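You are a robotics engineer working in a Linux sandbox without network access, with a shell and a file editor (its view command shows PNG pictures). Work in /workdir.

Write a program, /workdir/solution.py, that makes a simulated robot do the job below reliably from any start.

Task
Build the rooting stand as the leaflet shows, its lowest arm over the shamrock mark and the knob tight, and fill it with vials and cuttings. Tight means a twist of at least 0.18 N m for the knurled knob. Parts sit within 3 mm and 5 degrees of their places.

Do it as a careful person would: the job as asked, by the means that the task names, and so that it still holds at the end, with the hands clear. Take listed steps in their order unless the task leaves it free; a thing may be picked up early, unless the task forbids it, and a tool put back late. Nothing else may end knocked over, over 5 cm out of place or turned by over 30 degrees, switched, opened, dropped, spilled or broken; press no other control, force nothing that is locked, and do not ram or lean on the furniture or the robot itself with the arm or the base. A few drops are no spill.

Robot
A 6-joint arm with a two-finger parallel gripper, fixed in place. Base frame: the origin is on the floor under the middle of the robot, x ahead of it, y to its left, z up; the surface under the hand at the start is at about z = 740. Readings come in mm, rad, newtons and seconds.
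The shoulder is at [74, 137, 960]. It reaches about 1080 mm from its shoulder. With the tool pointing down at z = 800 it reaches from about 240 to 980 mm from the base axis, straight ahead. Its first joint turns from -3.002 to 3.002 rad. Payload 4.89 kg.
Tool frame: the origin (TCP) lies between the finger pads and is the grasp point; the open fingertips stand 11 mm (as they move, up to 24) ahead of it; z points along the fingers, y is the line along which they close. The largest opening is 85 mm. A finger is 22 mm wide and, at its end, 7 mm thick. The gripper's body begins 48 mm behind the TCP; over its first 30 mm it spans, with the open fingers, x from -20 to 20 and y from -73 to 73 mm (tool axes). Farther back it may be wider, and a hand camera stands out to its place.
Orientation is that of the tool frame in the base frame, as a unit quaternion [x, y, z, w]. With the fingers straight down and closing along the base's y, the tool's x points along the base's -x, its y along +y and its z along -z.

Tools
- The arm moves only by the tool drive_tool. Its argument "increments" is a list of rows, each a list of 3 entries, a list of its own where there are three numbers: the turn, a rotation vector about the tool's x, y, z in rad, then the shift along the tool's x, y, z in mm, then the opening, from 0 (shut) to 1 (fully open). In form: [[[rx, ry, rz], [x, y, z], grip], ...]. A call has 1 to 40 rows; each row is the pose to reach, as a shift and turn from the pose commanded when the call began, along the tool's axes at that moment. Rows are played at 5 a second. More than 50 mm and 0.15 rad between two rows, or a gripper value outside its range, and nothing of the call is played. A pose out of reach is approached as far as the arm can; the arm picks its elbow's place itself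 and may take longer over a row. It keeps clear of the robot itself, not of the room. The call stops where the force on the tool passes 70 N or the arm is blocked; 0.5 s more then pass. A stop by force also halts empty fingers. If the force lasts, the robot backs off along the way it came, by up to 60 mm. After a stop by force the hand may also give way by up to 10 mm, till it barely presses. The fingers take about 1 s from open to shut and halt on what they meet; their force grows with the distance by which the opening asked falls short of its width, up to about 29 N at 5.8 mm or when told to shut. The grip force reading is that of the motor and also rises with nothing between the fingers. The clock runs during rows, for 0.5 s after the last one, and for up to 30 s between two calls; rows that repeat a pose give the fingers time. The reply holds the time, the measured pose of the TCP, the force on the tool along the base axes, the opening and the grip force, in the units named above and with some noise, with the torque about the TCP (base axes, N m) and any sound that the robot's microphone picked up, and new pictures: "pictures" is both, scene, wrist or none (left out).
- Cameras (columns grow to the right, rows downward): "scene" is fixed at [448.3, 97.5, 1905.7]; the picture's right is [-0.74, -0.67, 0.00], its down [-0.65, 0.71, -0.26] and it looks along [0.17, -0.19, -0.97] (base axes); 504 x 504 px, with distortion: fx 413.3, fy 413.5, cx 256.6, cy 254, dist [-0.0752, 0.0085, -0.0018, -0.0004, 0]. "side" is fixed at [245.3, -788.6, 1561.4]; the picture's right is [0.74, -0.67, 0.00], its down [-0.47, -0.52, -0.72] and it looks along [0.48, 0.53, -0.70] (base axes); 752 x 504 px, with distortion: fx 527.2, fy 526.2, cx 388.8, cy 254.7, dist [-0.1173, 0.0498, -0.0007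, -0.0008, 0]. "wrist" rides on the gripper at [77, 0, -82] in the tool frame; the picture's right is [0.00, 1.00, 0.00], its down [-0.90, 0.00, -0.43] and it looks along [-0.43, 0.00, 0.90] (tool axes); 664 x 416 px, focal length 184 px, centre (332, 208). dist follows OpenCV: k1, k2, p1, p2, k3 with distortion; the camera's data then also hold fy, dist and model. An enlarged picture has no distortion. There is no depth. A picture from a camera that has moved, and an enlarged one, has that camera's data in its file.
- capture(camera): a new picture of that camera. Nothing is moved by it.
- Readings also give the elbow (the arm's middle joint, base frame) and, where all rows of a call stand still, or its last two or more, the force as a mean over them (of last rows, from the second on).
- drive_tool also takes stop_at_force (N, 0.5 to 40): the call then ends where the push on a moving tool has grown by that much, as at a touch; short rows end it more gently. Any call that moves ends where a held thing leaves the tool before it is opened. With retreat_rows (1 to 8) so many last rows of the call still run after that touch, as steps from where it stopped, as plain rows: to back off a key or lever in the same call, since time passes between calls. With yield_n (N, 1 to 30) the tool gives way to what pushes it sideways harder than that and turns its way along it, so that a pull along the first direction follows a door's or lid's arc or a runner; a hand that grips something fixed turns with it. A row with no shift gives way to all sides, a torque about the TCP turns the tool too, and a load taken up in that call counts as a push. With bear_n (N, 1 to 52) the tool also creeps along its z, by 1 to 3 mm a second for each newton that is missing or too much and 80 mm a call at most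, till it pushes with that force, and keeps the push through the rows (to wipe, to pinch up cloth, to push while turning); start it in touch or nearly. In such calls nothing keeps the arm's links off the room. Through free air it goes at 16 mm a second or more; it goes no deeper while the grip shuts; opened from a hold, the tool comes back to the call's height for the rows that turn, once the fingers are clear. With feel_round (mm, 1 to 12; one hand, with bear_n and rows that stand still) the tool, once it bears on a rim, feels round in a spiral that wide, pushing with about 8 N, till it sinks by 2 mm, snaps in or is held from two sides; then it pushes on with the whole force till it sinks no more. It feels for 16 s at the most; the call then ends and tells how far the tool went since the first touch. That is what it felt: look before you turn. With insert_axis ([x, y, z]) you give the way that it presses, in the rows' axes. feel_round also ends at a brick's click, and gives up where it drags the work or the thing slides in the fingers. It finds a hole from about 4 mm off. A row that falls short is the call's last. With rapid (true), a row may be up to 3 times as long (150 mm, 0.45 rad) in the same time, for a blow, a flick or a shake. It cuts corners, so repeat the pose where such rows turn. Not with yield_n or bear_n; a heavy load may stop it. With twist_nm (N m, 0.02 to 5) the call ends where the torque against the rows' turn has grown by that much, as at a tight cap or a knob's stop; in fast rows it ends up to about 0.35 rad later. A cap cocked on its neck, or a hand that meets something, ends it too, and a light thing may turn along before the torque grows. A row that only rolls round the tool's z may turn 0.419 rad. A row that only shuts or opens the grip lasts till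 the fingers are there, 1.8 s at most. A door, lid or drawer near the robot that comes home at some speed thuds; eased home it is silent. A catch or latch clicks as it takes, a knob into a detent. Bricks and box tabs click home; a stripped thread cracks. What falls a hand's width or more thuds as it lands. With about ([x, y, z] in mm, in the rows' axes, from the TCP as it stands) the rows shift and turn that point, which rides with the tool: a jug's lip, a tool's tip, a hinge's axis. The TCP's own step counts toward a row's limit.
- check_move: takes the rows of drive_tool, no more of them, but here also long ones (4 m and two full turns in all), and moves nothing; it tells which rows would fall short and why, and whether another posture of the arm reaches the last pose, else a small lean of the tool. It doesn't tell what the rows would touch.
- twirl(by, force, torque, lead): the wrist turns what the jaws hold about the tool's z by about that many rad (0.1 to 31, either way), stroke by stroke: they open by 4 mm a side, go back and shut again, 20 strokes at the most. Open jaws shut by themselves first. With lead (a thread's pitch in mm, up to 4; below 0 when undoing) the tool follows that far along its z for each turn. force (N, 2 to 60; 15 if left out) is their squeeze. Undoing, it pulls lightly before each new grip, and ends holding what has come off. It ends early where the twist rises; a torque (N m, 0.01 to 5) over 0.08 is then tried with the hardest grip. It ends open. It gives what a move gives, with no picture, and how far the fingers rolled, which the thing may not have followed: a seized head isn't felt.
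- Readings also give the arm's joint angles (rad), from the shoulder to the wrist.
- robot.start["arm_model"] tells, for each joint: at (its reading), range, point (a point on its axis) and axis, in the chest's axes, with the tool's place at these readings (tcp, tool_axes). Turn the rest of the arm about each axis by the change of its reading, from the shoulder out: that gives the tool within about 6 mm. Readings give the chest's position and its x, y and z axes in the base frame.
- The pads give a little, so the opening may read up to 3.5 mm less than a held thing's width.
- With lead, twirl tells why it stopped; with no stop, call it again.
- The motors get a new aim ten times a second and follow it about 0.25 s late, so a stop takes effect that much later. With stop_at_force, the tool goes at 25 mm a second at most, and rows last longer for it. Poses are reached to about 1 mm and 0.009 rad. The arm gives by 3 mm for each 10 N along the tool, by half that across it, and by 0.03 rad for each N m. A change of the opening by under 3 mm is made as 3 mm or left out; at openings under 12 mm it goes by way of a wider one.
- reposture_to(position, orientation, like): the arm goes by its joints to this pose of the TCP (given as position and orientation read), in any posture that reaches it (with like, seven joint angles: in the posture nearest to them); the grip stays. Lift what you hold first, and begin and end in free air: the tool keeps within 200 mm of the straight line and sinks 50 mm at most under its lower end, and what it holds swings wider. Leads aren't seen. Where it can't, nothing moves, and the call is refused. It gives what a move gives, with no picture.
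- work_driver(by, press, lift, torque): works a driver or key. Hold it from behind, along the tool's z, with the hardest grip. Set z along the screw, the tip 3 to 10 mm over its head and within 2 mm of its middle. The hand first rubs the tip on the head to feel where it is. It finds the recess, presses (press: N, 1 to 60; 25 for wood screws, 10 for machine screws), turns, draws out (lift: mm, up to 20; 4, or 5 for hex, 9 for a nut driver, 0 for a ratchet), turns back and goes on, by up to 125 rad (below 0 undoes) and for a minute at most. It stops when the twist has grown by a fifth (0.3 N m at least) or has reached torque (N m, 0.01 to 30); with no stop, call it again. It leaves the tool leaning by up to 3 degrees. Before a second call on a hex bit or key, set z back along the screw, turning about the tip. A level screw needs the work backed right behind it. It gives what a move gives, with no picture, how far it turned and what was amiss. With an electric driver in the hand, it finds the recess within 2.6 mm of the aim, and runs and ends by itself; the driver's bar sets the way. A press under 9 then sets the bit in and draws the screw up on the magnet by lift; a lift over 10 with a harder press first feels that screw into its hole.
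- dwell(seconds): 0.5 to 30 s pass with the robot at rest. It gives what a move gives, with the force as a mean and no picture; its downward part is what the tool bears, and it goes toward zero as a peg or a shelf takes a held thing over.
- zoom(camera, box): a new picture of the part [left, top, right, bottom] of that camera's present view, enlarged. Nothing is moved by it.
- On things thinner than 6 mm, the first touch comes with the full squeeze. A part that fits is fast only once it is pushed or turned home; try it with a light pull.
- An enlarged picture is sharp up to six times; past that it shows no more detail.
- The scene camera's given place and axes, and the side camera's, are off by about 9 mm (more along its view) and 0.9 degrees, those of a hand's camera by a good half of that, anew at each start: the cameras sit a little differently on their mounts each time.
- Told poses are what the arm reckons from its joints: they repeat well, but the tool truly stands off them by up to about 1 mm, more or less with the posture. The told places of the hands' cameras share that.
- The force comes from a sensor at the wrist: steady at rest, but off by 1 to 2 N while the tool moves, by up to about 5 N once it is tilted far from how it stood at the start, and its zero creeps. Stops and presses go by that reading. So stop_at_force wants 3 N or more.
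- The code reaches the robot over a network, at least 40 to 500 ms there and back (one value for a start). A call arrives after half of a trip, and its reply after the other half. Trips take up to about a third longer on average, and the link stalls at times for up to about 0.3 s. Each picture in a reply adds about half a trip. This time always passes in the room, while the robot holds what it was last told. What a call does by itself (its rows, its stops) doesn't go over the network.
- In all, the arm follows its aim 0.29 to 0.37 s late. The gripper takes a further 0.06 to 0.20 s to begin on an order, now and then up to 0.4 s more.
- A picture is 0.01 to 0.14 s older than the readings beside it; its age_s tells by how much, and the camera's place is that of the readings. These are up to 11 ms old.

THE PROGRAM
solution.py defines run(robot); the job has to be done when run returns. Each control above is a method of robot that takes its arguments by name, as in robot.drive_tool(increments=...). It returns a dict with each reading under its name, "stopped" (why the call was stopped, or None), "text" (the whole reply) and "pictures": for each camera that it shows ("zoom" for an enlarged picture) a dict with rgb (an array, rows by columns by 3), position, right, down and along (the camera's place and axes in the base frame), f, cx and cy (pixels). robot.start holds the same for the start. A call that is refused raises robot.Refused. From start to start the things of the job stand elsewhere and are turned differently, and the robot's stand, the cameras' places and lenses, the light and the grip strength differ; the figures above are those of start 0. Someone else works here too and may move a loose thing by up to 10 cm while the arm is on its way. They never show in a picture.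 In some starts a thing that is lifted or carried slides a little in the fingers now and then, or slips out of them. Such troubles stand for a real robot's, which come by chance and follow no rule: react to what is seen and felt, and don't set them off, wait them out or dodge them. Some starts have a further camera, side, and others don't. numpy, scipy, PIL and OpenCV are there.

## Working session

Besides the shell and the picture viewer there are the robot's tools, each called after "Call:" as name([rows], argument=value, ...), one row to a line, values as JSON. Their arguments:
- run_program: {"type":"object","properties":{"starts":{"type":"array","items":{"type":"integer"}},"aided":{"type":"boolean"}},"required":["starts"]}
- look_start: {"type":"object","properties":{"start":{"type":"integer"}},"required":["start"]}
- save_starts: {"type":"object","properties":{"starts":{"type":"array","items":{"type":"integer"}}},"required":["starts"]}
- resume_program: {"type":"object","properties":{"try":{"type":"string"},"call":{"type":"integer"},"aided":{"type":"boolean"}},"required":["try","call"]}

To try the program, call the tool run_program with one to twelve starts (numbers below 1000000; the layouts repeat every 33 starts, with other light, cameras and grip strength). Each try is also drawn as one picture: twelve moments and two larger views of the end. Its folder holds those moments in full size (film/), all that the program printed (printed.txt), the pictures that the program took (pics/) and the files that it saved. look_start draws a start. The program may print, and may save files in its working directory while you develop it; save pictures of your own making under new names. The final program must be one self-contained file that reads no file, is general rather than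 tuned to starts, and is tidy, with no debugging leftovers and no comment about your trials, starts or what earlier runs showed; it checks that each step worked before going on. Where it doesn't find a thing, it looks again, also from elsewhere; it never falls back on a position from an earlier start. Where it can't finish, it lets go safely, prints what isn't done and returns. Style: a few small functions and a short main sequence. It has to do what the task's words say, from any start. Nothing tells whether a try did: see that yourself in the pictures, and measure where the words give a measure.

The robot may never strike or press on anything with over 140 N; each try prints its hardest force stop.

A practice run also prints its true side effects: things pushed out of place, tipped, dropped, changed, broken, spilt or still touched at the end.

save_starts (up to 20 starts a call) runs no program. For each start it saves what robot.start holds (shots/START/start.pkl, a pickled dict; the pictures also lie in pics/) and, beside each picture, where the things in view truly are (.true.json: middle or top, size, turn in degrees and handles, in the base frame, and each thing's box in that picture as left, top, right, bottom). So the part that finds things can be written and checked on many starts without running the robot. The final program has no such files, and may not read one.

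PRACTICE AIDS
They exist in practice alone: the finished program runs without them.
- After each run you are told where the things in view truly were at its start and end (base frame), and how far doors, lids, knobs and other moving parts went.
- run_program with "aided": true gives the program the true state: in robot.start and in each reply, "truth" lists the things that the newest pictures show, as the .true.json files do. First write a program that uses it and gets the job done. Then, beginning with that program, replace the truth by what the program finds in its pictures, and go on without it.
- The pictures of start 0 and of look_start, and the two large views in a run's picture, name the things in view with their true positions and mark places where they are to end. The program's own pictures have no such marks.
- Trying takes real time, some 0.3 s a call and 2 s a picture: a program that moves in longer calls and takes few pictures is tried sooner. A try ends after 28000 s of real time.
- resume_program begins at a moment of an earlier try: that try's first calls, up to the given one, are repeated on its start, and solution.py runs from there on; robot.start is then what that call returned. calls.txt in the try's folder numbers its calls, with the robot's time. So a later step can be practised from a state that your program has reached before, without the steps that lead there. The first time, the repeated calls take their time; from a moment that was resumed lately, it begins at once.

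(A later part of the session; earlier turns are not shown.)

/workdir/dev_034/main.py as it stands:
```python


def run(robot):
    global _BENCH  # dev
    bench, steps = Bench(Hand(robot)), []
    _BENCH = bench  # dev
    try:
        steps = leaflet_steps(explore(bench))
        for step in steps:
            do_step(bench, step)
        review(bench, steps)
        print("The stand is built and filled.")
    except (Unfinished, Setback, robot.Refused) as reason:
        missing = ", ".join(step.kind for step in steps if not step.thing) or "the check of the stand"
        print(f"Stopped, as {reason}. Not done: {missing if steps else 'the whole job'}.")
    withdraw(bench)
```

```bash
cd /workdir && ls && wc -l dev/p*.py dev/main.py solution.py && cat mk.sh && cat dev/p0_dev.py dev/p1_geom.py dev/p2_shapes.py dev/p3_see.py
```

```text
__pycache__
dev
dev_032
dev_033
dev_034
mk.sh
pics
runs
shots
solution.py
start0
    18 dev/p0_dev.py
   109 dev/p1_geom.py
   126 dev/p2_shapes.py
   230 dev/p3_see.py
   182 dev/p4_find.py
   278 dev/p5_hand.py
   188 dev/p6_bench.py
   135 dev/p7_plan.py
   256 dev/p8_act.py
    51 dev/p9_job.py
    16 dev/main.py
  1589 solution.py
  3178 total
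#!/bin/sh
cd /workdir && cat dev/p[0-9]_*.py dev/$1 > solution.py && python3 -m py_compile solution.py && wc -l solution.py
import pickle, time
_LOG = open('trace.txt', 'w'); _KEPT = []; _T0 = time.time()
def _fmt(x):
    import numpy as np
    if isinstance(x, np.ndarray): return str(np.round(x, 2).tolist())
    if isinstance(x, (float, np.floating)): return '%.2f' % x
    if isinstance(x, (list, tuple)): return '[' + ' '.join(map(_fmt, x)) + ']'
    return str(x)
def trace(*a):
    _LOG.write('%4d ' % (time.time() - _T0) + ' '.join(map(_fmt, a)) + '\n'); _LOG.flush()
def keep(picture, hand):
    import cv2
    d = dict(picture); d['rgb'] = cv2.imencode('.png', picture['rgb'])[1]
    b = globals().get('_BENCH'); n = len(_KEPT); _KEPT.append(0)
    st = None if b is None else dict(level=b.level, stand=[(t.kind, t.pose) for t in b.stand], loose=[(t.kind, t.pose) for t in b.loose], boards=[(t.kind, t.pose) for t in b.boards or ()])
    with open('views.pkl', 'ab') as f:
        pickle.dump(dict(n=n, pic=d, tool=hand.pose, width=hand.width, mount=hand.camera.mount, grey=hand.camera.grey, load=hand.load and (hand.load.kind, hand.load.pose), state=st), f)
    trace('view', n)
import contextlib
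import itertools

import cv2
import numpy as np
from scipy import ndimage
from scipy.spatial import ConvexHull, cKDTree
from scipy.spatial.transform import Rotation

# Lengths are in mm, poses are 4 x 4 matrices in the base frame.
UP = np.array([0.0, 0.0, 1.0])


# ---------------------------------------------------------------- geometry

def turn(axis, degrees):
    """Rotation about the x, y or z axis as a pose; degrees may be an array."""
    angle = np.radians(degrees)
    i, j = {"x": (1, 2), "y": (2, 0), "z": (0, 1)}[axis]
    pose = np.zeros(np.shape(angle) + (4, 4)) + np.eye(4)
    pose[..., i, i] = pose[..., j, j] = np.cos(angle)
    pose[..., j, i], pose[..., i, j] = np.sin(angle), -np.sin(angle)
    return pose


def shift(x=0.0, y=0.0, z=0.0):
    offset = np.stack(np.broadcast_arrays(x, y, z), -1)
    pose = np.zeros(offset.shape[:-1] + (4, 4)) + np.eye(4)
    pose[..., :3, 3] = offset
    return pose


def screw(vector):
    """Pose from a shift and a rotation vector."""
    pose = shift(*vector[:3])
    pose[:3, :3] = Rotation.from_rotvec(vector[3:]).as_matrix()
    return pose


def unscrew(pose):
    return np.r_[pose[:3, 3], Rotation.from_matrix(pose[:3, :3]).as_rotvec()]


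def apply(pose, points):
    return points @ np.swapaxes(pose[..., :3, :3], -1, -2) + pose[..., None, :3, 3]


def pointing(heading, tilt):
    """Tool pointing down, then tilted towards its heading; a positive tilt has the camera on top."""
    return turn("z", heading) @ turn("x", 180) @ turn("y", tilt)


def grid(*axes):
    return [a.ravel() for a in np.meshgrid(*axes, indexing="ij")]


def bearing(vector):
    return np.degrees(np.arctan2(vector[1], vector[0]))


inv, norm = np.linalg.inv, np.linalg.norm


# ---------------------------------------------------------------- the arm

class Kinematics:
    """Closed-form model of the arm in its elbow-up, wrist-down posture."""
    UPPER, FORE, SIDE, WRIST, TOOL = 425.0, 392.0, 134.0, 100.0, 242.0
    MOUNT = turn("x", -90) @ turn("z", 180)
    LEAST_LIFT = ((20, 30, 45, 80, 110, 125), (-45, -20, -13, -9, 0, 12))

    def __init__(self, start):
        model = start["arm_model"]
        self.shoulder = np.add(start["chest position"], model["point"][0])
        self.low, self.high = np.degrees(np.delete(model["range"], 2, 0)).T + [[4], [-4]]
        self.low[[0, 2, 3, 4]], self.high[[0, 2, 4]] = (-104, 14, -38, 14), (120, 150, 143)

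    def joints(self, tool):
        """Joint angles in degrees for tool poses; NaN where out of reach or too near the robot's body."""
        wrist = tool[..., :3, 3] - self.TOOL * tool[..., :3, 2] - self.shoulder
        with np.errstate(invalid="ignore"):
            radial = np.sqrt(wrist[..., 0] ** 2 + wrist[..., 1] ** 2 - self.SIDE ** 2)
            pan = np.degrees(np.arctan2(wrist[..., 1], wrist[..., 0]) - np.arctan2(self.SIDE, radial))
            local = turn("z", -pan) @ tool
            pitch = np.arctan2(-local[..., 0, 2], -local[..., 2, 2])
            swing = np.degrees(np.arccos(local[..., 1, 2]))
            out, up = radial - self.WRIST * np.cos(pitch), wrist[..., 2] + self.WRIST * np.sin(pitch)
            elbow = np.arccos((out ** 2 + up ** 2 - self.UPPER ** 2 - self.FORE ** 2) / (2 * self.UPPER * self.FORE))
            lift = np.arctan2(out, up) - np.arctan2(self.FORE * np.sin(elbow), self.UPPER + self.FORE * np.cos(elbow))
            lift, elbow, pitch = np.degrees([lift, elbow, pitch])
            rest = turn("x", swing) @ turn("y", -pitch) @ local @ self.MOUNT.T
            roll = np.degrees(np.arctan2(rest[..., 0, 2], rest[..., 0, 0]))
            q = np.stack([pan, lift, elbow, lift + elbow - pitch, swing, roll], -1)
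            valid = ((q > self.low) & (q < self.high)).all(-1) & (lift > np.interp(pan, *self.LEAST_LIFT))
        valid &= norm(tool[..., :2, 3] - self.shoulder[:2], axis=-1) > 235
        return np.where(valid[..., None], q, np.nan)

    def strain(self, q):
        """A cost that grows as joints near their ends."""
        return (np.clip(1 - np.minimum(q - self.low, self.high - q) / 20, 0, 1) ** 2).sum(-1)

    def frames(self, q):
        """Poses of the forearm's end, the wrist link and the tool."""
        fore = (shift(*self.shoulder) @ turn("z", q[..., 0]) @ turn("y", q[..., 1]) @ shift(z=self.UPPER)
                @ turn("y", q[..., 2]) @ shift(z=self.FORE))
        link = fore @ shift(y=self.SIDE) @ turn("y", -q[..., 3])
        tool = (link @ shift(x=self.WRIST) @ turn("x", -q[..., 4]) @ turn("y", q[..., 5])
                @ shift(y=self.TOOL) @ self.MOUNT)
        return fore, link, tool


# ---------------------------------------------------------------- the things

def circle(radius, z, x=0.0, first=0, last=360):
    angle = np.radians(np.arange(first, last + 1e-6, 10))
    return np.c_[x + radius * np.cos(angle), radius * np.sin(angle), np.full(len(angle), z)]


def oblong(half_x, half_y, z):
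    return np.array([[1, 1, 0], [-1, 1, 0], [-1, -1, 0], [1, -1, 0], [1, 1, 0]]) * [half_x, half_y, 0] + [0.0, 0.0, z]


def lathe(*profile):
    return [circle(radius, z) for radius, z in profile]


def along(loop, spacing):
    """Evenly spaced points on a closed loop, and the loop's direction at each."""
    sides = np.diff(loop, axis=0)
    ends = np.cumsum(norm(sides, axis=1))
    count = int(np.clip(ends[-1] / spacing, 8, 120))
    way = (np.arange(count) + 0.5) * ends[-1] / count
    k = np.searchsorted(ends, way)
    heading = sides[k] / norm(sides[k], axis=1, keepdims=True)
    return loop[k + 1] - heading * (ends[k] - way)[:, None], heading


class Solid:
    """A convex piece of a thing, in one colour; a crisp one has a true outline."""

    def __init__(self, colour, loops, crisp=True):
        self.colour, self.crisp, self.corners = colour, crisp, np.vstack(loops)
        self.faces = np.unique(ConvexHull(self.corners).equations.round(4), axis=0)
        self.low, self.high = self.corners.min(0), self.corners.max(0)

    def depth(self, points):
        """How far inside the points lie; negative outside."""
        return -(points @ self.faces[:, :3].T + self.faces[:, 3]).max(-1)

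    def crossing(self, eye, points, margin):
        """Where the rays from eye enter the solid, 1 being at the points; infinite for a miss."""
        rate = (points - eye) @ self.faces[:, :3].T
        with np.errstate(divide="ignore", invalid="ignore"):
            reach = (margin - self.faces[:, :3] @ eye - self.faces[:, 3]) / rate
        enter, leave = np.where(rate < 0, reach, 0).max(1), np.where(rate >= 0, reach, np.inf).min(1)
        return np.where(enter < leave, enter, np.inf)

    def filling(self, spacing):
        """Points spread through the solid and over its surface."""
        steps = np.maximum(np.ceil((self.high - self.low) / spacing).astype(int), 1) + 1
        points = np.stack(grid(*map(np.linspace, self.low, self.high, steps)), -1)
        points = points[self.depth(points) > -0.7 * spacing]
        for _ in range(3):
            beyond = points @ self.faces[:, :3].T + self.faces[:, 3]
            points = points - np.maximum(beyond.max(1), 0)[:, None] * self.faces[beyond.argmax(1), :3]
        return points


class Shape:
    """Solids and holes in a thing's own frame: z up, the origin under its middle."""

    def __init__(self, solids, holes=(), spacing=3.0):
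        self.solids, self.holes, self.colour = solids, holes, solids[0].colour
        self.cloud = np.vstack([solid.filling(spacing) for solid in solids])
        self.low, self.high = self.cloud.min(0), self.cloud.max(0)
        self.middle, self.radius = (self.low + self.high) / 2, norm(self.high - self.low) / 2


def ring(colour, bore, *profile):
    return Shape([Solid(colour, lathe(*profile))], [lathe((bore, 1), (bore, profile[-1][1] - 1))])


def cutting(colour):
    return Shape([Solid("oak", lathe((13, 0), (13, 13.5))), Solid("oak", lathe((7, -11), (9.2, 0))),
                  Solid("stem", lathe((2, -33), (2, -11))),
                  Solid(colour, lathe((3, 14), (20, 40), (22, 58), (10, 68)), crisp=False)])


def arm_outline(z):
    return np.vstack([circle(17.7, z, 75, -90, 90), oblong(17.5, 17.9, z)[1:3]])


def shamrock_leaf(direction):
    lobes = [circle(3.8, z, 11.7) + [0, y, 0] for y in (-3.7, 3.7) for z in (26, 26.1)] + [[[2, 0, 26]]]
    return Solid("green", [apply(shift(49) @ turn("z", direction), np.vstack(lobes))])


SHAPES = {
    "foot": Shape([Solid("marble", lathe((75, 0), (75, 23), (72, 26))),
                   Solid("post", [oblong(6, 6, 26), oblong(6, 6, 175.5), oblong(4, 4, 181.5)]),
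                   Solid("post", lathe((4, 181.5), (4, 194.5), (3, 195.5))),
                   *map(shamrock_leaf, (68, 180, -68))], spacing=4.0),
    "collar": ring("brass", 9.7, (22, 0), (22, 6.5), (19, 9.5), (15, 11.3), (10, 12)),
    "washer": ring("brass", 9.6, (14.7, 0), (15.7, 1), (15.7, 8), (14.7, 9)),
    "sleeve": ring("green", 9, (13, 0), (14, 1), (14, 39), (13, 40)),
    "spacer": ring("green", 9, (13, 0), (14, 1), (14, 15), (13, 16)),
    "knob": Shape([Solid("green", lathe((15.3, 0), (15.3, 17), (11, 21), (4, 22)))]),
    "arm": Shape([Solid("oak", [arm_outline(0), arm_outline(12)])],
                 [[oblong(6.5, 6.5, 0.5), oblong(6.5, 6.5, 11.5)], [circle(12.7, 0.5, 75), circle(12.7, 11.5, 75)]]),
    "vial": Shape([Solid("blue", lathe((15, 60), (15, 72))), Solid("blue", lathe((10.3, 0), (13, 60)))]),
    "spider": cutting("leaf"),
    "purple": cutting("purple"),
    "tall rack": Shape([Solid("wood", [oblong(130, 28, 0), oblong(130, 28, 42)])], spacing=5.0),
    "low rack": Shape([Solid("wood", [oblong(117.5, 28, 0), oblong(117.5, 28, 32)])], spacing=5.0),
    "leaflet": Shape([Solid("paper", [apply(turn("y", -30) @ shift(z=148.5) @ turn("y", 90), oblong(148.5, 210, z))
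                                      for z in (0, -3)])], spacing=8.0),
}
CUTTINGS = ("spider", "purple")


class Thing:
    def __init__(self, kind, pose):
        self.kind, self.shape, self.pose, self.support = kind, SHAPES[kind], pose, 0.0

    @property
    def middle(self):
        return apply(self.pose, self.shape.middle)[0]

    @property
    def cloud(self):
        return apply(self.pose, self.shape.cloud)

    def depth(self, points):
        """How far inside the thing's main solid the points lie."""
        return self.shape.solids[0].depth(apply(inv(self.pose), points))


# ---------------------------------------------------------------- seeing

# Hue, its tolerance and the least saturation, all measured against the table's grey.
COLOURS = {"brass": (-78, 13, 0.30), "post": (-62, 34, 0.13), "wood": (-55, 17, 0.16), "oak": (-57, 15, 0.16),
           "green": (-150, 28, 0.13), "blue": (137, 35, 0.13), "leaf": (-110, 25, 0.20), "stem": (-102, 30, 0.14),
           "purple": (48, 42, 0.12)}
# The least lightness of what has no colour.
WHITES = {"table": -0.8, "paper": 0.05, "marble": 0.2}


def ramp(value, middle, width):
    return np.clip((value - middle) / width + 0.5, 0, 1)


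def tint(rgb):
    level = np.log(rgb + np.float32(4))
    return np.stack([level[..., 0] - level[..., 1], level[..., 2] - level[..., 1], level[..., 1]], -1)


class Camera:
    """The hand camera's place on the tool, and how it sees the table's grey."""

    def __init__(self):
        self.mount = shift(76.7, 0, -81.6) @ turn("y", -25.5) @ turn("z", 90)
        self.grey = np.array([0.0, 0.0, 4.8])


class View:
    """A picture with the tool's pose and the fingers' opening at that moment."""

    def __init__(self, picture, camera, tool, width):
        self.rgb = cv2.GaussianBlur(picture["rgb"], (0, 0), 0.9)
        self.focal, self.centre = picture["f"], np.array([picture["cx"], picture["cy"]])
        self.camera, self.tool, self.gripper = camera, tool, gripper_solids(width)

    @property
    def pose(self):
        return self.tool @ self.camera.mount

    def project(self, points):
        """Pixels and depths of points."""
        local = (points - self.pose[:3, 3]) @ self.pose[:3, :3]
        depth = np.maximum(local[..., 2], 1)
        return self.focal * local[..., :2] / depth[..., None] + self.centre + PIXEL_ORIGIN, depth

    def shows(self, points):
        """Which points lie in the picture and clear of the gripper."""
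        pixels, depth = self.project(points)
        shown = (depth > 20) & ((pixels > 4) & (pixels < np.subtract(self.rgb.shape[1::-1], 5))).all(-1)
        for solid in self.gripper:
            corners = self.project(apply(self.tool, solid.corners))[0]
            sides = ConvexHull(corners).equations
            shown[shown] = (pixels[shown] @ sides[:, :2].T + sides[:, 2]).max(-1) > 0
        return shown

    def sample(self, points):
        pixels = self.project(points)[0].astype(np.float32)
        return cv2.remap(self.rgb, pixels, None, cv2.INTER_LINEAR, borderMode=cv2.BORDER_REPLICATE).astype(np.float32)

    def likeness(self, rgb, colour):
        """From 0 to 1: how well pixels match a named colour."""
        red, blue, light = np.moveaxis(tint(rgb) - self.camera.grey, -1, 0)
        saturation = np.hypot(red, blue)
        if colour in WHITES:
            return ramp(-saturation, -0.17, 0.1) * ramp(light, WHITES[colour], 0.3)
        hue, tolerance, least = COLOURS[colour]
        off = (np.degrees(np.arctan2(blue, red)) - hue + 180) % 360 - 180
        like = ramp(saturation, least, 0.8 * least) * ramp(-abs(off), -tolerance, 0.6 * tolerance)
        return like * (0.5 + 0.5 * ramp(light / 0.2 - off / 6, -0.5, 1.2)) if colour == "oak" else like


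PIXEL_ORIGIN = -0.5


def fingertip(width):
    """How far the fingertips stand ahead of the TCP."""
    return np.sqrt(57.15 ** 2 - (width / 2 - 5.1) ** 2) - 32.6


def gripper_solids(width):
    """The two fingers and the palm."""
    tip = fingertip(width)
    return [Solid("", [oblong(13, 5, tip + 2) + [0, side * (width / 2 + 4.2), 0],
                       oblong(15, 10, tip - 45) + [0, side * (width / 2 + 9.2), 0],
                       oblong(22, 25, -60) + [0, side * (width / 4 + 36), 0]])
            for side in (-1, 1)] + [Solid("", [oblong(22, 45, -46), oblong(30, 45, -80)])]


def contours(shape, eye):
    """Loops that bound a shape seen from eye: each piece's points, outward normals and solid."""
    towards = shape.middle - eye
    across = np.linalg.svd(towards[None])[2][1:]
    pieces = []
    for solid in shape.solids:
        if solid.crisp:
            rays = solid.corners - eye
            flat = rays @ across.T / np.maximum(rays @ towards, 1)[:, None] * 1e5
            hull = cv2.convexHull(flat.astype(np.float32), returnPoints=False)[:, 0]
            pieces.append((solid.corners[np.r_[hull, hull[0]]], solid, None))
    for near, far in shape.holes:
        pieces += [(near, shape.solids[0], far), (far, shape.solids[0], near)]
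    for loop, solid, other in pieces:
        points, heading = along(loop, 2.0)
        normals = np.cross(heading, points - eye)
        normals /= np.maximum(norm(normals, axis=1, keepdims=True), 1e-6)
        outward = np.sign(((points - loop.mean(0)) * normals).sum(1, keepdims=True))
        normals *= outward if other is None else -outward
        keep = abs((heading * (points - eye)).sum(1)) < 0.97 * norm(points - eye, axis=1)
        if solid.colour == "marble":
            keep &= points[:, 2] > 22
        if other is not None:
            through = eye + (points - eye) * (other[0, 2] - eye[2]) / (points[:, 2:] - eye[2])
            keep &= np.array([cv2.pointPolygonTest(other[:, :2].astype(np.float32), p, True) > -0.05
                              for p in through[:, :2]])
        for piece in shape.solids:
            if piece is not solid:
                alike = piece.colour == solid.colour
                keep &= piece.crossing(eye, points, 0.5 if alike else -0.1) > (1e6 if alike else 1)
        yield points[keep], normals[keep], solid


def unhidden(view, points, others):
    """Which points no other thing hides."""
    eye, clear = view.pose[:3, 3], view.shows(points)
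    for other in others:
        rays, towards = points[clear] - eye, other.middle - eye
        near = clear.copy()
        near[clear] = (rays @ towards) ** 2 > (towards @ towards - other.shape.radius ** 2) * (rays ** 2).sum(1)
        if near.any():
            local = apply(inv(other.pose), np.vstack([eye, points[near]]))
            clear[near] = np.min([solid.crossing(local[0], local[1:], 0.7) for solid in other.shape.solids], 0) > 1
    return clear


def find_edges(view, points, normals, colour, reach):
    """How far out along the normals the colour ends, how sure that is, and a pixel's size."""
    pixel = view.project(points)[1] / view.focal
    step = np.maximum(reach / 9, 0.8 * pixel)
    offsets = np.arange(-13, 14) * step[:, None]
    rgb = view.sample(points[:, None] + offsets[..., None] * normals[:, None])
    like = view.likeness(rgb, colour)
    slope = norm(rgb[:, 4:-2] - rgb[:, 2:-4], axis=-1)
    inside, outside = np.maximum(like[:, :-6], like[:, 1:-5]), np.minimum(like[:, 6:], like[:, 5:-1])
    gate = inside * (1 - (0.85 if colour in ("wood", *WHITES) else 1) * outside)
    window = np.exp(-0.5 * (offsets[:, 3:-3] / np.maximum(reach, 2.5 * pixel)[:, None]) ** 2)
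    rows, best = np.arange(len(points)), (np.sqrt(slope) * gate * window)[:, 1:-1].argmax(1) + 1
    before, at, after = (slope[rows, best + k] for k in (-1, 0, 1))
    fraction = np.clip(0.5 * (after - before) / np.maximum(2 * at - before - after, 1e-3), -0.7, 0.7)
    return (best - 10 + fraction) * step, ramp(gate[rows, best], 0.25, 0.5) * ramp(at, 5, 6), pixel


def measure(thing, view, others, reach):
    """The thing's expected outline in a view against the picture: points, normals, offsets, sureness, pixel size."""
    found = [np.zeros((0, 9))]
    if view.project(thing.middle)[1] > 20:
        for points, normals, solid in contours(thing.shape, apply(inv(thing.pose), view.pose[:3, 3])[0]):
            points, normals = apply(thing.pose, points), normals @ thing.pose[:3, :3].T
            seen = unhidden(view, points, others)
            if seen.any():
                edges = find_edges(view, points[seen], normals[seen], solid.colour, reach)
                found.append(np.column_stack([points[seen], normals[seen], *edges]))
    found = np.vstack(found)
    return found[:, :3], found[:, 3:6], *found[:, 6:].T


def leverage(frame, points, normals):
    """How far small shifts and turns about a frame's axes move points along their normals."""
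    normals = normals @ frame[:3, :3]
    return np.c_[normals, np.cross(apply(inv(frame), points), normals)]


def solve(rows, offsets, sure, pixel, reach, slack, moved):
    """Robust least squares for the step that explains the offsets, held back by slack."""
    noise, step = 4 * np.hypot(0.5 * pixel, 0.1), np.zeros(len(slack))
    for scale in (0.7, 0.35, 0.2):
        misfit = (offsets - rows @ step) / np.maximum(scale * reach, 0.35 * noise)
        weighted = rows.T * sure / (1 + misfit ** 2) ** 2 / noise ** 2
        step = np.linalg.solve(weighted @ rows + np.diag(slack ** -2), weighted @ offsets - moved / slack ** 2)
    return step


def agreement(offsets, sure, pixel):
    return (sure * np.exp(-0.5 * (offsets / np.hypot(pixel, 0.5)) ** 2)).sum() / max(len(sure), 25)


def support(thing, view, others):
    """From 0 to 1: how well one view shows a thing where it is thought to be."""
    return agreement(*measure(thing, view, [other for other in others if other is not thing], 1.5)[2:])


def fit(thing, views, slack, others=(), reaches=(8, 4, 2, 1), riders=(), held=False):
    """Moves a thing, and what rides on it, until the outlines match the views; the match is its support.

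    slack tells how freely it may shift (mm) and turn (degrees) about its middle, along the base's axes.
    For a held thing these are the tool's axes, and its pose is the one in the last view.
    """
    slack, moved, group = np.r_[slack[:3], np.radians(slack[3:])], np.zeros(6), (thing, *riders)
    for reach in (*reaches, reaches[-1]):
        frame, found = shift(*thing.middle), []
        if held:
            frame[:3, :3] = views[-1].tool[:3, :3]
        for view, part in itertools.product(views, group):
            carry = view.tool @ inv(views[-1].tool) if held else np.eye(4)
            screens = [other for other in dict.fromkeys((*others, *group)) if other is not part]
            points, normals, *edges = measure(Thing(part.kind, carry @ part.pose), view, screens, reach)
            found.append(np.column_stack([leverage(carry @ frame, points, normals), *edges]))
        found = np.vstack(found)
        step = solve(found[:, :6], *found[:, 6:].T, reach, slack, moved)
        moved += step
        for part in group:
            part.pose = frame @ screw(step) @ inv(frame) @ part.pose
    thing.support = agreement(*found[:, 6:].T)
    return thing


def calibrate(camera, foot, views):
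    """Finds the camera's true place on the tool together with the foot's pose."""
    slack, moved = np.r_[[8] * 3, [0.02] * 3, 30, 30, 3, 1e-4, 1e-4, 0.5], np.zeros(12)
    for reach in (16, 12, 8, 5, 3, 2, 1, 1):
        found = []
        for view in views:
            points, normals, *edges = measure(foot, view, (), reach)
            found.append(np.column_stack([-leverage(view.pose, points, normals),
                                          leverage(foot.pose, points, normals), *edges]))
        found = np.vstack(found)
        step = solve(found[:, :12], *found[:, 12:].T, reach, slack, moved)
        camera.mount, foot.pose, moved = camera.mount @ screw(step[:6]), foot.pose @ screw(step[6:]), moved + step
    foot.support = agreement(*found[:, 12:].T)
```

```bash
cd /workdir && cat dev/p4_find.py dev/p5_hand.py
```

```text
# ---------------------------------------------------------------- finding things

# The ways in which each kind can rest on a table, as tilts of its axis.
RESTS = {"foot": (0,), "tall rack": (0,), "low rack": (0,), "arm": (0,), "collar": (0, 180), "washer": (0,), "sleeve": (0, 90),
         "spacer": (0, 90), "knob": (0, 90, 180), "vial": (0, 87)}
ON_TABLE, FREE = (15, 15, 0.3, 0.3, 0.3, 15), (8, 8, 8, 15, 15, 15)
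CELL = 3.0


def vote(views, points, colour, screens=()):
    """The share of the views that show a colour at the points."""
    total, count = np.zeros((2, *points.shape[:-1]), np.float32)
    for view in views:
        shown = unhidden(view, points, screens)
        if shown.any():
            total[shown] += view.likeness(view.sample(points)[shown], colour)
            count += shown
    return total / np.maximum(count, min(2, len(views)))


class Patch:
    """A square of the table's plane as some views show it."""

    def __init__(self, views, centre, radius, level, screens=()):
        steps = np.arange(-radius, radius, CELL)
        self.views, self.level, self.screens = views, level, screens
        self.points = np.stack(np.broadcast_arrays(centre[0] + steps, centre[1] + steps[:, None], level), -1)
        self.grey = vote(views, self.points, "table", screens)
        self.table = ndimage.uniform_filter(self.grey, int(150 / CELL)) > 0.2

    def votes(self, colour, height):
        return vote(self.views, self.points + height * UP, colour, self.screens)

    def peaks(self, answers, least):
        """Places on the table where a stack of answers peaks, each with the layer that peaks there."""
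        best = answers.max(0) * self.table
        tops = np.argwhere((best == ndimage.maximum_filter(best, int(33 / CELL))) & (best > least))
        return [(self.points[i, j], answers[:, i, j].argmax()) for i, j in tops[np.argsort(-best[tuple(tops.T)])[:10]]]


def stencil(points):
    """A filter that answers to a patch with this outline."""
    half = int(abs(points[:, :2]).max() / CELL) + 4
    patch = np.zeros((2 * half + 1,) * 2, np.uint8)
    cv2.fillConvexPoly(patch, cv2.convexHull(np.round(points[:, :2] / CELL + half).astype(np.int32)), 1)
    border = cv2.dilate(patch, np.ones((5, 5), np.uint8)) - patch
    return patch / patch.sum() - border / border.sum()


def resting(kind, tilt):
    """The pose of a thing that rests at a tilt with its middle over the origin; leaves give way."""
    shape = SHAPES[kind]
    pose = turn("y", tilt) @ shift(*-shape.middle)
    return shift(z=-min(apply(pose, solid.corners)[:, 2].min() for solid in shape.solids if solid.crisp)) @ pose


def guess_resting(kind, patch):
    """Rough poses for things of a kind that rest on the table."""
    shape = SHAPES[kind]
    for tilt in RESTS[kind]:
        rest = resting(kind, tilt)
        body = apply(rest, shape.solids[0].corners if tilt % 180 == 0 else shape.cloud)
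        votes = patch.votes(shape.colour, 0.8 * body[:, 2].max())
        yaws = range(0, 180, 10) if shape.high[0] > 80 or tilt % 180 else [0]
        answers = np.array([cv2.filter2D(votes, -1, stencil(apply(turn("z", yaw), body))) for yaw in yaws])
        for place, k in patch.peaks(answers, 0.3):
            for spin in (0, 180) if kind == "arm" or (tilt % 180 and kind in ("vial", "knob")) else (0,):
                yield Thing(kind, shift(*place) @ turn("z", yaws[k] + spin) @ rest)


def guess_cuttings(kind, patch):
    """Rough poses for cuttings in any position: leaves first, then the cork and stem that go with them."""
    colour, heights, views = SHAPES[kind].solids[-1].colour, range(12, 110, 16), patch.views
    votes = np.array([patch.votes(colour, height) ** 2 for height in heights])
    answers = ndimage.gaussian_filter(votes, (0, 2, 2)) - ndimage.gaussian_filter(votes, (0, 8, 8))
    yaw, tilt = np.array([(yaw, tilt) for tilt in range(0, 121, 8)
                          for yaw in np.linspace(0, 360, 1 + int(45 * np.sin(np.radians(tilt))), endpoint=False)]).T
    turns = turn("z", yaw) @ turn("y", tilt)
    cork = np.vstack([circle(9, -3)[:-1:6], circle(9, 3)[3::6], np.outer([-12, 0], UP)])
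    stem, leaves = np.outer(np.arange(-36, -19, 4), UP), np.outer(np.arange(18, 50, 4), UP)
    for place, k in patch.peaks(answers, 0.12):
        poses = np.vstack([shift(*place + heights[k] * UP) @ turns @ shift(z=-way) for way in (24, 32, 40, 48)])
        poses = poses[poses[:, 2, 3] > patch.level + 8]
        for _ in range(2):
            corks = vote(views, apply(poses, cork), "oak", patch.screens).mean(1)
            scores = (corks ** 2 + 0.4 * vote(views, apply(poses, stem), "stem", patch.screens).mean(1)
                      + 0.4 * vote(views, apply(poses, leaves), colour, patch.screens).mean(1))
            best = poses[scores.argmax()]
            near = turns[turns[:, :3, 2] @ best[:3, 2] > 0.9]
            poses = np.vstack([shift(*best[:3, 3] + offset) @ near for offset in itertools.product((-4, 0, 4), repeat=3)])
        yield Thing(kind, best @ shift(z=-7))


def landmarks(views):
    """Places of the features that two views have in common."""
    sift, marks, found = cv2.SIFT_create(1500, contrastThreshold=0.02), [], [np.zeros((0, 3))]
    for view in views:
        keys, codes = sift.detectAndCompute(cv2.cvtColor(view.rgb, cv2.COLOR_RGB2GRAY), None)
        if len(keys) > 2:
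            rays = np.insert((cv2.KeyPoint_convert(keys) - view.centre - PIXEL_ORIGIN) / view.focal, 2, 1, axis=1)
            marks.append((view.pose[:3, 3], rays @ view.pose[:3, :3].T / norm(rays, axis=1, keepdims=True), codes))
    for (eye, rays, codes), (other_eye, other_rays, other_codes) in itertools.combinations(marks, 2):
        pairs = [(a.queryIdx, a.trainIdx) for a, b in cv2.BFMatcher().knnMatch(codes, other_codes, 2)
                 if a.distance < 0.8 * b.distance]
        first, second = np.array(pairs, int).reshape(-1, 2).T
        across, between = np.cross(rays[first], other_rays[second]), other_eye - eye
        sine = norm(across, axis=1) + 1e-9
        way = (np.cross(between, other_rays[second]) * across).sum(1) / sine ** 2
        meet = (sine > 0.15) & (abs(across @ between) < 2 * sine) & (way > 100)
        found.append((eye + rays[first] * way[:, None])[meet])
    return np.vstack(found)


def find_leaflet(views, level):
    """The leaning board that carries most of the features above the table, or None."""
    points, best = landmarks(views) - level * UP, np.zeros((0, 3))
    points = points[(points[:, 2] > 30) & (points[:, 2] < 260)]
    for yaw in range(360):
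        lean = turn("z", yaw) @ turn("y", -30)
        local = points @ lean[:3, :3]
        for axis, extent in ((0, 8), (1, 390)) if len(local) else ():
            local = local[np.argsort(local[:, axis])]
            ends = np.searchsorted(local[:, axis], local[:, axis] + extent)
            first = (ends - np.arange(len(ends))).argmax()
            local = local[first:ends[first]]
        if len(local) > len(best):
            best, facing = local, yaw
    if len(best) < 20:
        return None
    place = shift(np.median(best[:, 0]) / np.cos(np.radians(30)), np.percentile(best[:, 1], (1, 99)).mean(), level)
    return fit(Thing("leaflet", turn("z", facing) @ place), views, (2, 30, 0.3, 0.3, 0.3, 1), reaches=(30, 20, 10))


def find_foot(patch, stand=()):
    """The foot's best match on a patch; stand is the foot as last seen, with the parts on it."""
    marks = [("green", [solid.corners.mean(0) for solid in SHAPES["foot"].solids[-3:]])]
    marks += [("oak", apply(inv(stand[0].pose) @ part.pose, np.outer((30, 40, 50), (1, 0, 0)) + 12 * UP))
              for part in stand if part.kind == "arm"]
    feet = []
    for foot in (*guess_resting("foot", patch), *(Thing("foot", last.pose) for last in stand[:1])):
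        poses = foot.pose @ turn("z", np.arange(0, 360, 3))
        scores = sum(vote(patch.views, apply(poses, np.array(points)), colour).mean(1) for colour, points in marks)
        foot.pose = poses[scores.argmax()]
        riders = [Thing(part.kind, foot.pose @ inv(stand[0].pose) @ part.pose) for part in stand[1:]]
        feet.append(fit(foot, patch.views, ON_TABLE, patch.screens, (12, 8, 4, 2, 1), riders))
    return max(feet, key=lambda foot: foot.support, default=None)


def settle(thing, views, others, level, reaches):
    """Fits a loose thing. A cutting leans, and its plug lies on the table unless it is clearly propped up."""
    slack = ON_TABLE if thing.kind in RESTS else FREE
    height = apply(thing.pose, thing.shape.solids[0].corners)[:, 2].min() - level
    if thing.kind in CUTTINGS and height < 5:
        thing.pose, slack = shift(z=0.5 - height) @ thing.pose, (8, 8, 0.5, 8, 8, 15)
    return fit(thing, views, slack, others, reaches)


def clash(thing, other):
    """Whether two things would take up the same room."""
    if norm(thing.middle - other.middle) > thing.shape.radius + other.shape.radius:
        return False
    for first, second in ((thing, other), (other, thing)):
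        corners = first.shape.solids[0].corners
        if (second.depth(apply(first.pose, (corners + corners.mean(0)) / 2)) > 0.5).mean() > 0.15:
            return True
    return False


def detect(kinds, patch, known):
    """The things of these kinds on a patch that are not known yet, the best matches first."""
    guesses = []
    for kind in kinds:
        for thing in (guess_resting if kind in RESTS else guess_cuttings)(kind, patch):
            if not any(clash(thing, other) for other in known):
                guesses.append(fit(thing, patch.views, ON_TABLE if kind in RESTS else FREE, known, (10, 5, 2, 1)))
    found = []
    for thing in sorted(guesses, key=lambda guess: 0.12 * (guess.pose[2, 2] < -0.9) - guess.support):
        if thing.support > 0.45 and not any(clash(thing, other) for other in (*known, *found)):
            found.append(settle(thing, patch.views, known, patch.level, (2, 1)))
    return found


# ---------------------------------------------------------------- moving

OPEN = 85.0
SPARE = 14.0    # how much wider than a thing the fingers open
CHANCE = np.random.default_rng(0)


class Setback(Exception):
    """A step went wrong in a way that a fresh look and another try may mend."""


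class Blocked(Setback):
    """The hand did not get where it was sent."""


class Unfinished(Exception):
    """The job cannot be finished."""


def line(start, end, step):
    """Poses on the straight way to end, no more than step mm apart."""
    move = unscrew(inv(start) @ end)
    count = int(max(norm(move[:3]) / step, norm(move[3:]) * 330 / step)) + 1
    return [start @ screw(move * k / count) for k in range(1, count + 1)]


def hand_spheres(opening):
    """The hand as spheres (x, y, z, radius) in the tool frame, with a little to spare except at the pads."""
    tip, half = fingertip(opening), opening / 2
    finger = [(x, half + 3.5, tip - back, 3.5) for x in (-8, 0, 8) for back in (3, 9, 16, 23, 30)]
    finger += [(x, half + out, tip - back, 8) for x in (-7, 7) for out, back in ((8, 30), (9, 40), (17, 44), (24, 52))]
    finger += [(x, half * share + 12, tip * share - 77 + 32 * share, 9) for x in (-12, 12) for share in (0.3, 0.6, 0.85)]
    finger += [(0, 0.6 * half + 38, 0.5 * tip - 58, 16), (0, 58, -70 - half / 3, 16), (0, 36, -82, 22)]
    body = [(0, 0, z, 42) for z in (-105, -130, -155)] + [(0, 0, z, 57) for z in (-190, -228, -262)]
    body += [(80, 0, -90, 25), (52, 0, -106, 22)] + [(-47, y, z, 20) for y in (-8, 8) for z in (-77, -103)]
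    return np.array(finger + [(x, -y, z, r) for x, y, z, r in finger] + body)


FOREARM = np.array([(0, -3, z, 64) for z in range(-375, 0, 25)] + [(0, y, 0, 80) for y in (0, 50)]
                   + [(0, y, -392, 84) for y in (0, 70, 140)])
WRIST = np.array([(-15, 0, 0, 66), (25, 0, 0, 66), (60, 0, 0, 58), (0, -40, 0, 68)])


class Hand:
    """The robot's controls in terms of tool poses.

    The load is the held thing, posed in the tool frame; lost is a thing that has left the fingers, where it did so.
    """

    def __init__(self, robot):
        self.robot, self.arm, self.camera = robot, Kinematics(robot.start), Camera()
        self.opening, self.load, self.lost = OPEN, None, None
        self.note(robot.start)

    def note(self, reply):
        self.pose = screw(np.r_[reply["position"], Rotation.from_quat(reply["orientation"]).as_rotvec()])
        self.width, self.squeeze = reply["width"], reply["finger_force"]
        self.force, self.twist = np.array(reply["force"]), reply["wrist_torque"][2]
        press = reply.get("text", "").partition("hardest press")[2][:40]  # dev
        if press != getattr(self, "press", ""): self.press = press; trace("PRESS", press); print("PRESS", press)  # dev
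        return reply

    @property
    def held(self):
        """The load in the base frame, as a list of one thing or none."""
        return [Thing(self.load.kind, self.pose @ self.load.pose)] if self.load else []

    @property
    def span(self):
        return self.width if self.load else self.opening

    def drive(self, moves, **options):
        rows = [[move[3:].tolist(), move[:3].tolist(), self.opening / OPEN] for move in moves]
        try:
            return self.note(self.robot.drive_tool(increments=rows, **options))
        except self.robot.Refused as refusal:
            raise Blocked(f"a move was refused: {refusal}") from None

    def play(self, poses, **options):
        """Drives through poses; returns why it was stopped, or None."""
        tolerance = 9
        for _ in range(20):
            moves = [unscrew(inv(self.pose) @ pose) for pose in poses[:40]]
            moves = moves[:1] + list(itertools.takewhile(lambda move: norm(move[3:]) < 2.5, moves[1:]))
            idle, reply = self.force, self.drive(moves, **options)
            misses = np.array([unscrew(inv(pose) @ self.pose) for pose in poses[:len(moves)]])
            miss, alarm = misses[-1], "left the tool" in str(reply["stopped"])
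            trace("  play", len(moves), *options.values(), reply["position"], "miss", miss[:3], np.degrees(miss[3:]), "F", self.force, "T", reply["wrist_torque"], "w", self.width, self.squeeze, "t", reply["clock"], reply["stopped"] or "", reply.get("sound") or "")  # dev
            if self.load and self.load.kind not in CUTTINGS and self.width < self.opening + 2:
                self.unload()
                raise Setback("it slipped out")
            if self.load and alarm:
                self.measure_load()
                nearest = norm(misses * (1, 1, 1, 330, 330, 330), axis=1).argmin()
                poses = [*line(self.pose, poses[nearest], 30), *poses[nearest + 1:]]
            elif reply["stopped"]:
                return reply["stopped"]
            elif norm(miss[:3]) < 4 and norm(miss[3:]) < 0.03:
                poses = poses[len(moves):]
                if not len(poses):
                    return None
            elif norm(self.force - idle) > 8:
                self.drive([miss * min(1, 0.3 * norm(self.force - idle) / norm(miss[:3]), 0.1 / norm(miss[3:]))] * 2)
                break
            elif norm(miss[:3]) < tolerance:
                poses, tolerance = poses[len(moves) - 1:], 0
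            else:
                break
        trace("SHORT", reply["text"].split("chest axes")[-1][50:].replace("\n", " | "))  # dev
        return "fell short"

    def glide(self, path):
        if self.play([*path, path[-1], path[-1]]):
            raise Blocked("the way was blocked")

    def move(self, *poses, step=30):
        """Straight moves through free air."""
        self.glide([pose for start, end in zip((self.pose, *poses), poses) for pose in line(start, end, step)])

    def feel(self, pose, step, force):
        """A straight move that ends at a touch; returns whether it did."""
        return bool(self.play(line(self.pose, pose, step), stop_at_force=force))

    def unload(self):
        """Gives up the load; the fingers open with the next move."""
        self.lost, self.load, self.opening = self.held[0], None, min(self.opening + 9 + SPARE, OPEN)

    def set_fingers(self, opening):
        self.opening = opening
        for _ in range(3):
            before = self.width
            self.play([self.pose] * 3)
            if abs(self.width - before) < 1:
                break

    def pinch(self, opening):
        """Closes on something soft, a little further each time, until it is just felt; else opens again."""
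        wide, least = self.opening, opening - 1.5
        for _ in range(6):
            self.opening = opening
            self.play([self.pose] * 3)
            squeezes = [self.note(self.robot.dwell(seconds=0.5))["finger_force"] for _ in range(6)]
            arrived = self.width < opening + 1.2
            trace("pinch", opening, self.width, squeezes)  # dev
            if arrived and np.mean(squeezes) > 0.4:
                return
            self.set_fingers(wide)
            opening = max(opening - 0.5 * arrived, least)

    def measure_load(self, views=()):
        """Corrects the held thing's pose in the fingers, where it may have slid or swung."""
        views, (start,) = views or [self.shoot(self.pose[:3, 3], 30, True)], self.held

        def refit(pose, slack, reaches):
            return fit(Thing(start.kind, pose), views, slack, reaches=reaches, held=True)

        best = refit(start.pose, (2, 0.3, 2, 0.5, 2, 0.5), (3, 2, 1))
        narrow = best.support  # dev
        if best.support < 0.6:
            guesses = [refit(shift(z=-drop) @ self.pose @ turn("y", swing) @ self.load.pose, (5, 0.5, 5, 2, 12, 2), (8, 4, 2, 1))
                       for drop, swing in ((0, 0), (7, 0), (0, -15), (0, 15))]
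            rival = max(guesses, key=lambda guess: guess.support)
            best = rival if rival.support > max(best.support + 0.12, 0.55) else best
        change = unscrew(inv(self.pose) @ best.pose @ inv(self.load.pose))  # dev
        trace("load", narrow, best.support, (inv(self.pose) @ best.pose - self.load.pose)[:3, 3], np.degrees(change[3:]))  # dev
        if best.support > 0.3:
            self.load.pose = inv(self.pose) @ best.pose
        elif self.squeeze < 0.6:
            self.unload()
            raise Setback("the fingers are empty")

    def sees(self, tool, points, screens):
        """The share of some points that the camera would see from a tool pose, past the gripper and its load."""
        view = View(self.robot.start["pictures"]["wrist"], self.camera, tool, self.span)
        return unhidden(view, points, [*screens, *(Thing(load.kind, tool @ self.load.pose) for load in self.held)]).mean()

    def shoot(self, centre=None, radius=None, fingers=False):
        """A view of a ball of some radius and perhaps of what the fingers hold, or else of all that lies ahead."""
        box, size = np.array([132.0, 0, 532, 250]), np.array([664, 416])
        if centre is not None:
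            corners, focal = [], self.robot.start["pictures"]["wrist"]["f"]
            for middle, reach in [(centre, radius)] + [(apply(self.pose, 14 * UP)[0], 38)] * fingers:
                local = apply(inv(self.pose @ self.camera.mount), middle)[0]
                depth = max(local[2], 1)
                corners += [focal * (local[:2] + side * reach * norm(local) / depth) / depth for side in (-1, 1)]
            half = size / 2 * np.clip((np.ptp(corners, axis=0) / size).max(), 1 / 6, 1)
            middle = np.clip((np.min(corners, 0) + np.max(corners, 0) + size) / 2, half, size - half)
            box = np.r_[middle - half, middle + half]
        picture = self.robot.zoom(camera="wrist", box=box.tolist())["pictures"]["zoom"]
        keep(picture, self)  # dev
        return View(picture, self.camera, self.pose, self.width)


class Room:
    """The free room among some things, above a floor."""

    def __init__(self, arm, things, floor):
        self.arm, self.floor = arm, floor
        self.tree = cKDTree(np.vstack([np.zeros((1, 3))] + [thing.cloud for thing in things]), 32, balanced_tree=False)

    def gaps(self, tools, opening, load=None):
        """For tool poses: the least gap (negative where blocked or out of reach), and how awkward each is."""
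        angles, hand = self.arm.joints(tools), hand_spheres(opening)
        if load is not None:
            points = np.unique((load.cloud / 8).round(), axis=0) * 8
            hand = np.vstack([hand, np.insert(points, 3, 5, axis=1)])
        heights = tools[:, 2, :3] @ hand[:, :3].T + tools[:, 2, 3:] - hand[:, 3] - self.floor
        least, cost = np.where(np.isnan(angles[:, 0]), -99, heights.min(1)), np.zeros(len(tools))
        free = least > -2
        if free.any():
            parts = (FOREARM, WRIST, hand)
            centres = np.hstack([apply(frame, part[:, :3]) for frame, part in zip(self.arm.frames(angles[free]), parts)])
            radii, gaps = np.vstack(parts)[:, 3], centres[..., 2] - self.floor
            for group, reach in ((radii < 10, 32), (radii >= 10, 110)):
                gaps[:, group] = np.minimum(gaps[:, group], self.tree.query(centres[:, group], distance_upper_bound=reach)[0])
            least[free] = (gaps - radii).min(1)
            crowding = np.clip(1 - (gaps - radii) / np.clip(2 * radii, 5, 30), 0, 2) ** 3
            cost[free] = crowding.sum(1) + 2 * self.arm.strain(angles[free])
        return least, cost

    def cost(self, stages, gap):
        """How awkward tool poses are, summed over stages of (poses, opening); infinite where the gap is too small."""
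        total = np.zeros(len(stages[0][0]))
        for tools, opening in stages:
            alive = np.isfinite(total)
            least, cost = self.gaps(tools[alive], opening)
            total[alive] += np.where(least > gap, cost / len(stages), np.inf)
        return total

    def swing(self, start, end, step):
        """Poses no more than step mm apart: straight on where that needs no turn, else as the joints would go."""
        ends = self.arm.joints(np.array([start, end]))
        straight = np.allclose(start[:3, :3], end[:3, :3]) and np.isfinite(self.arm.joints(np.array(line(start, end, 10)))).all()
        if straight or np.isnan(ends).any():
            return np.array(line(start, end, step))
        poses = self.arm.frames(np.linspace(*ends, 200))[2]
        moves = inv(poses[:-1]) @ poses[1:]
        way = np.maximum(norm(moves[:, :3, 3], axis=1), 330 * Rotation.from_matrix(moves[:, :3, :3]).magnitude())
        way = np.r_[0, np.cumsum(way + 1e-9)]
        shares = np.interp(np.linspace(0, way[-1], int(way[-1] / step) + 2), way, np.linspace(0, 1, 200))[1:]
        return self.arm.frames(ends[0] + np.outer(shares, ends[1] - ends[0]))[2]

    def through(self, stops, step):
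        return np.vstack([stops[:1], *(self.swing(a, b, step) for a, b in zip(stops, stops[1:]) if not np.allclose(a, b))])

    def lifted(self, pose, height):
        """A pose raised to a height, straight up if the arm can reach that."""
        rise, inward = max(height - pose[2, 3], 0), (self.arm.shoulder - pose[:3, 3]) * (1, 1, 0)
        options = [shift(*rise * UP + share * inward) @ pose for share in (0, 0.05, -0.1, 0.1, -0.2, 0.2, 0.3)]
        return next((option for option in options if not np.isnan(self.arm.joints(option)).any()), pose)

    def route(self, start, end, opening, load, headroom):
        """A path from start to end: up, across above headroom and down, bent at random where that is too tight."""
        ends = np.array([start, end])
        end_gaps = self.gaps(ends, opening, load)[0]

        def rated(stops):
            path = self.through(stops, 10)
            gaps, away = self.gaps(path, opening, load)[0], norm(path[:, None, :3, 3] - ends[:, :3, 3], axis=2)
            lack = np.minimum(0.9 * end_gaps.clip(-6) - 1 + 0.1 * away, 25).min(1) - gaps
            return (lack.clip(0, 45) ** 2).sum() + (headroom - stops[2:4, 2, 3]).clip(0).sum(), gaps.min(), stops

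        best = (np.inf,)
        for trial in range(300):
            if trial < 8:
                stops = np.array([start, start, *(self.lifted(pose, headroom + 50 * trial) for pose in ends), end, end])
            else:
                stops, size = best[2].copy(), CHANCE.choice((12, 30, 70))
                stops[CHANCE.integers(1, 5)] @= screw(CHANCE.normal(size=6) * np.repeat((size, size / 400), 3))
            best = min(best, rated(stops), key=lambda rating: rating[0])
            if best[0] <= trial / 2:
                break
        trace("  route", trial, best[0], best[1], end_gaps) if trial > 7 else 0  # dev
        if best[1] < min(end_gaps.min() - 1.5, 1):
            raise Blocked("there is no free way")
        return self.through(best[2], 45)
```

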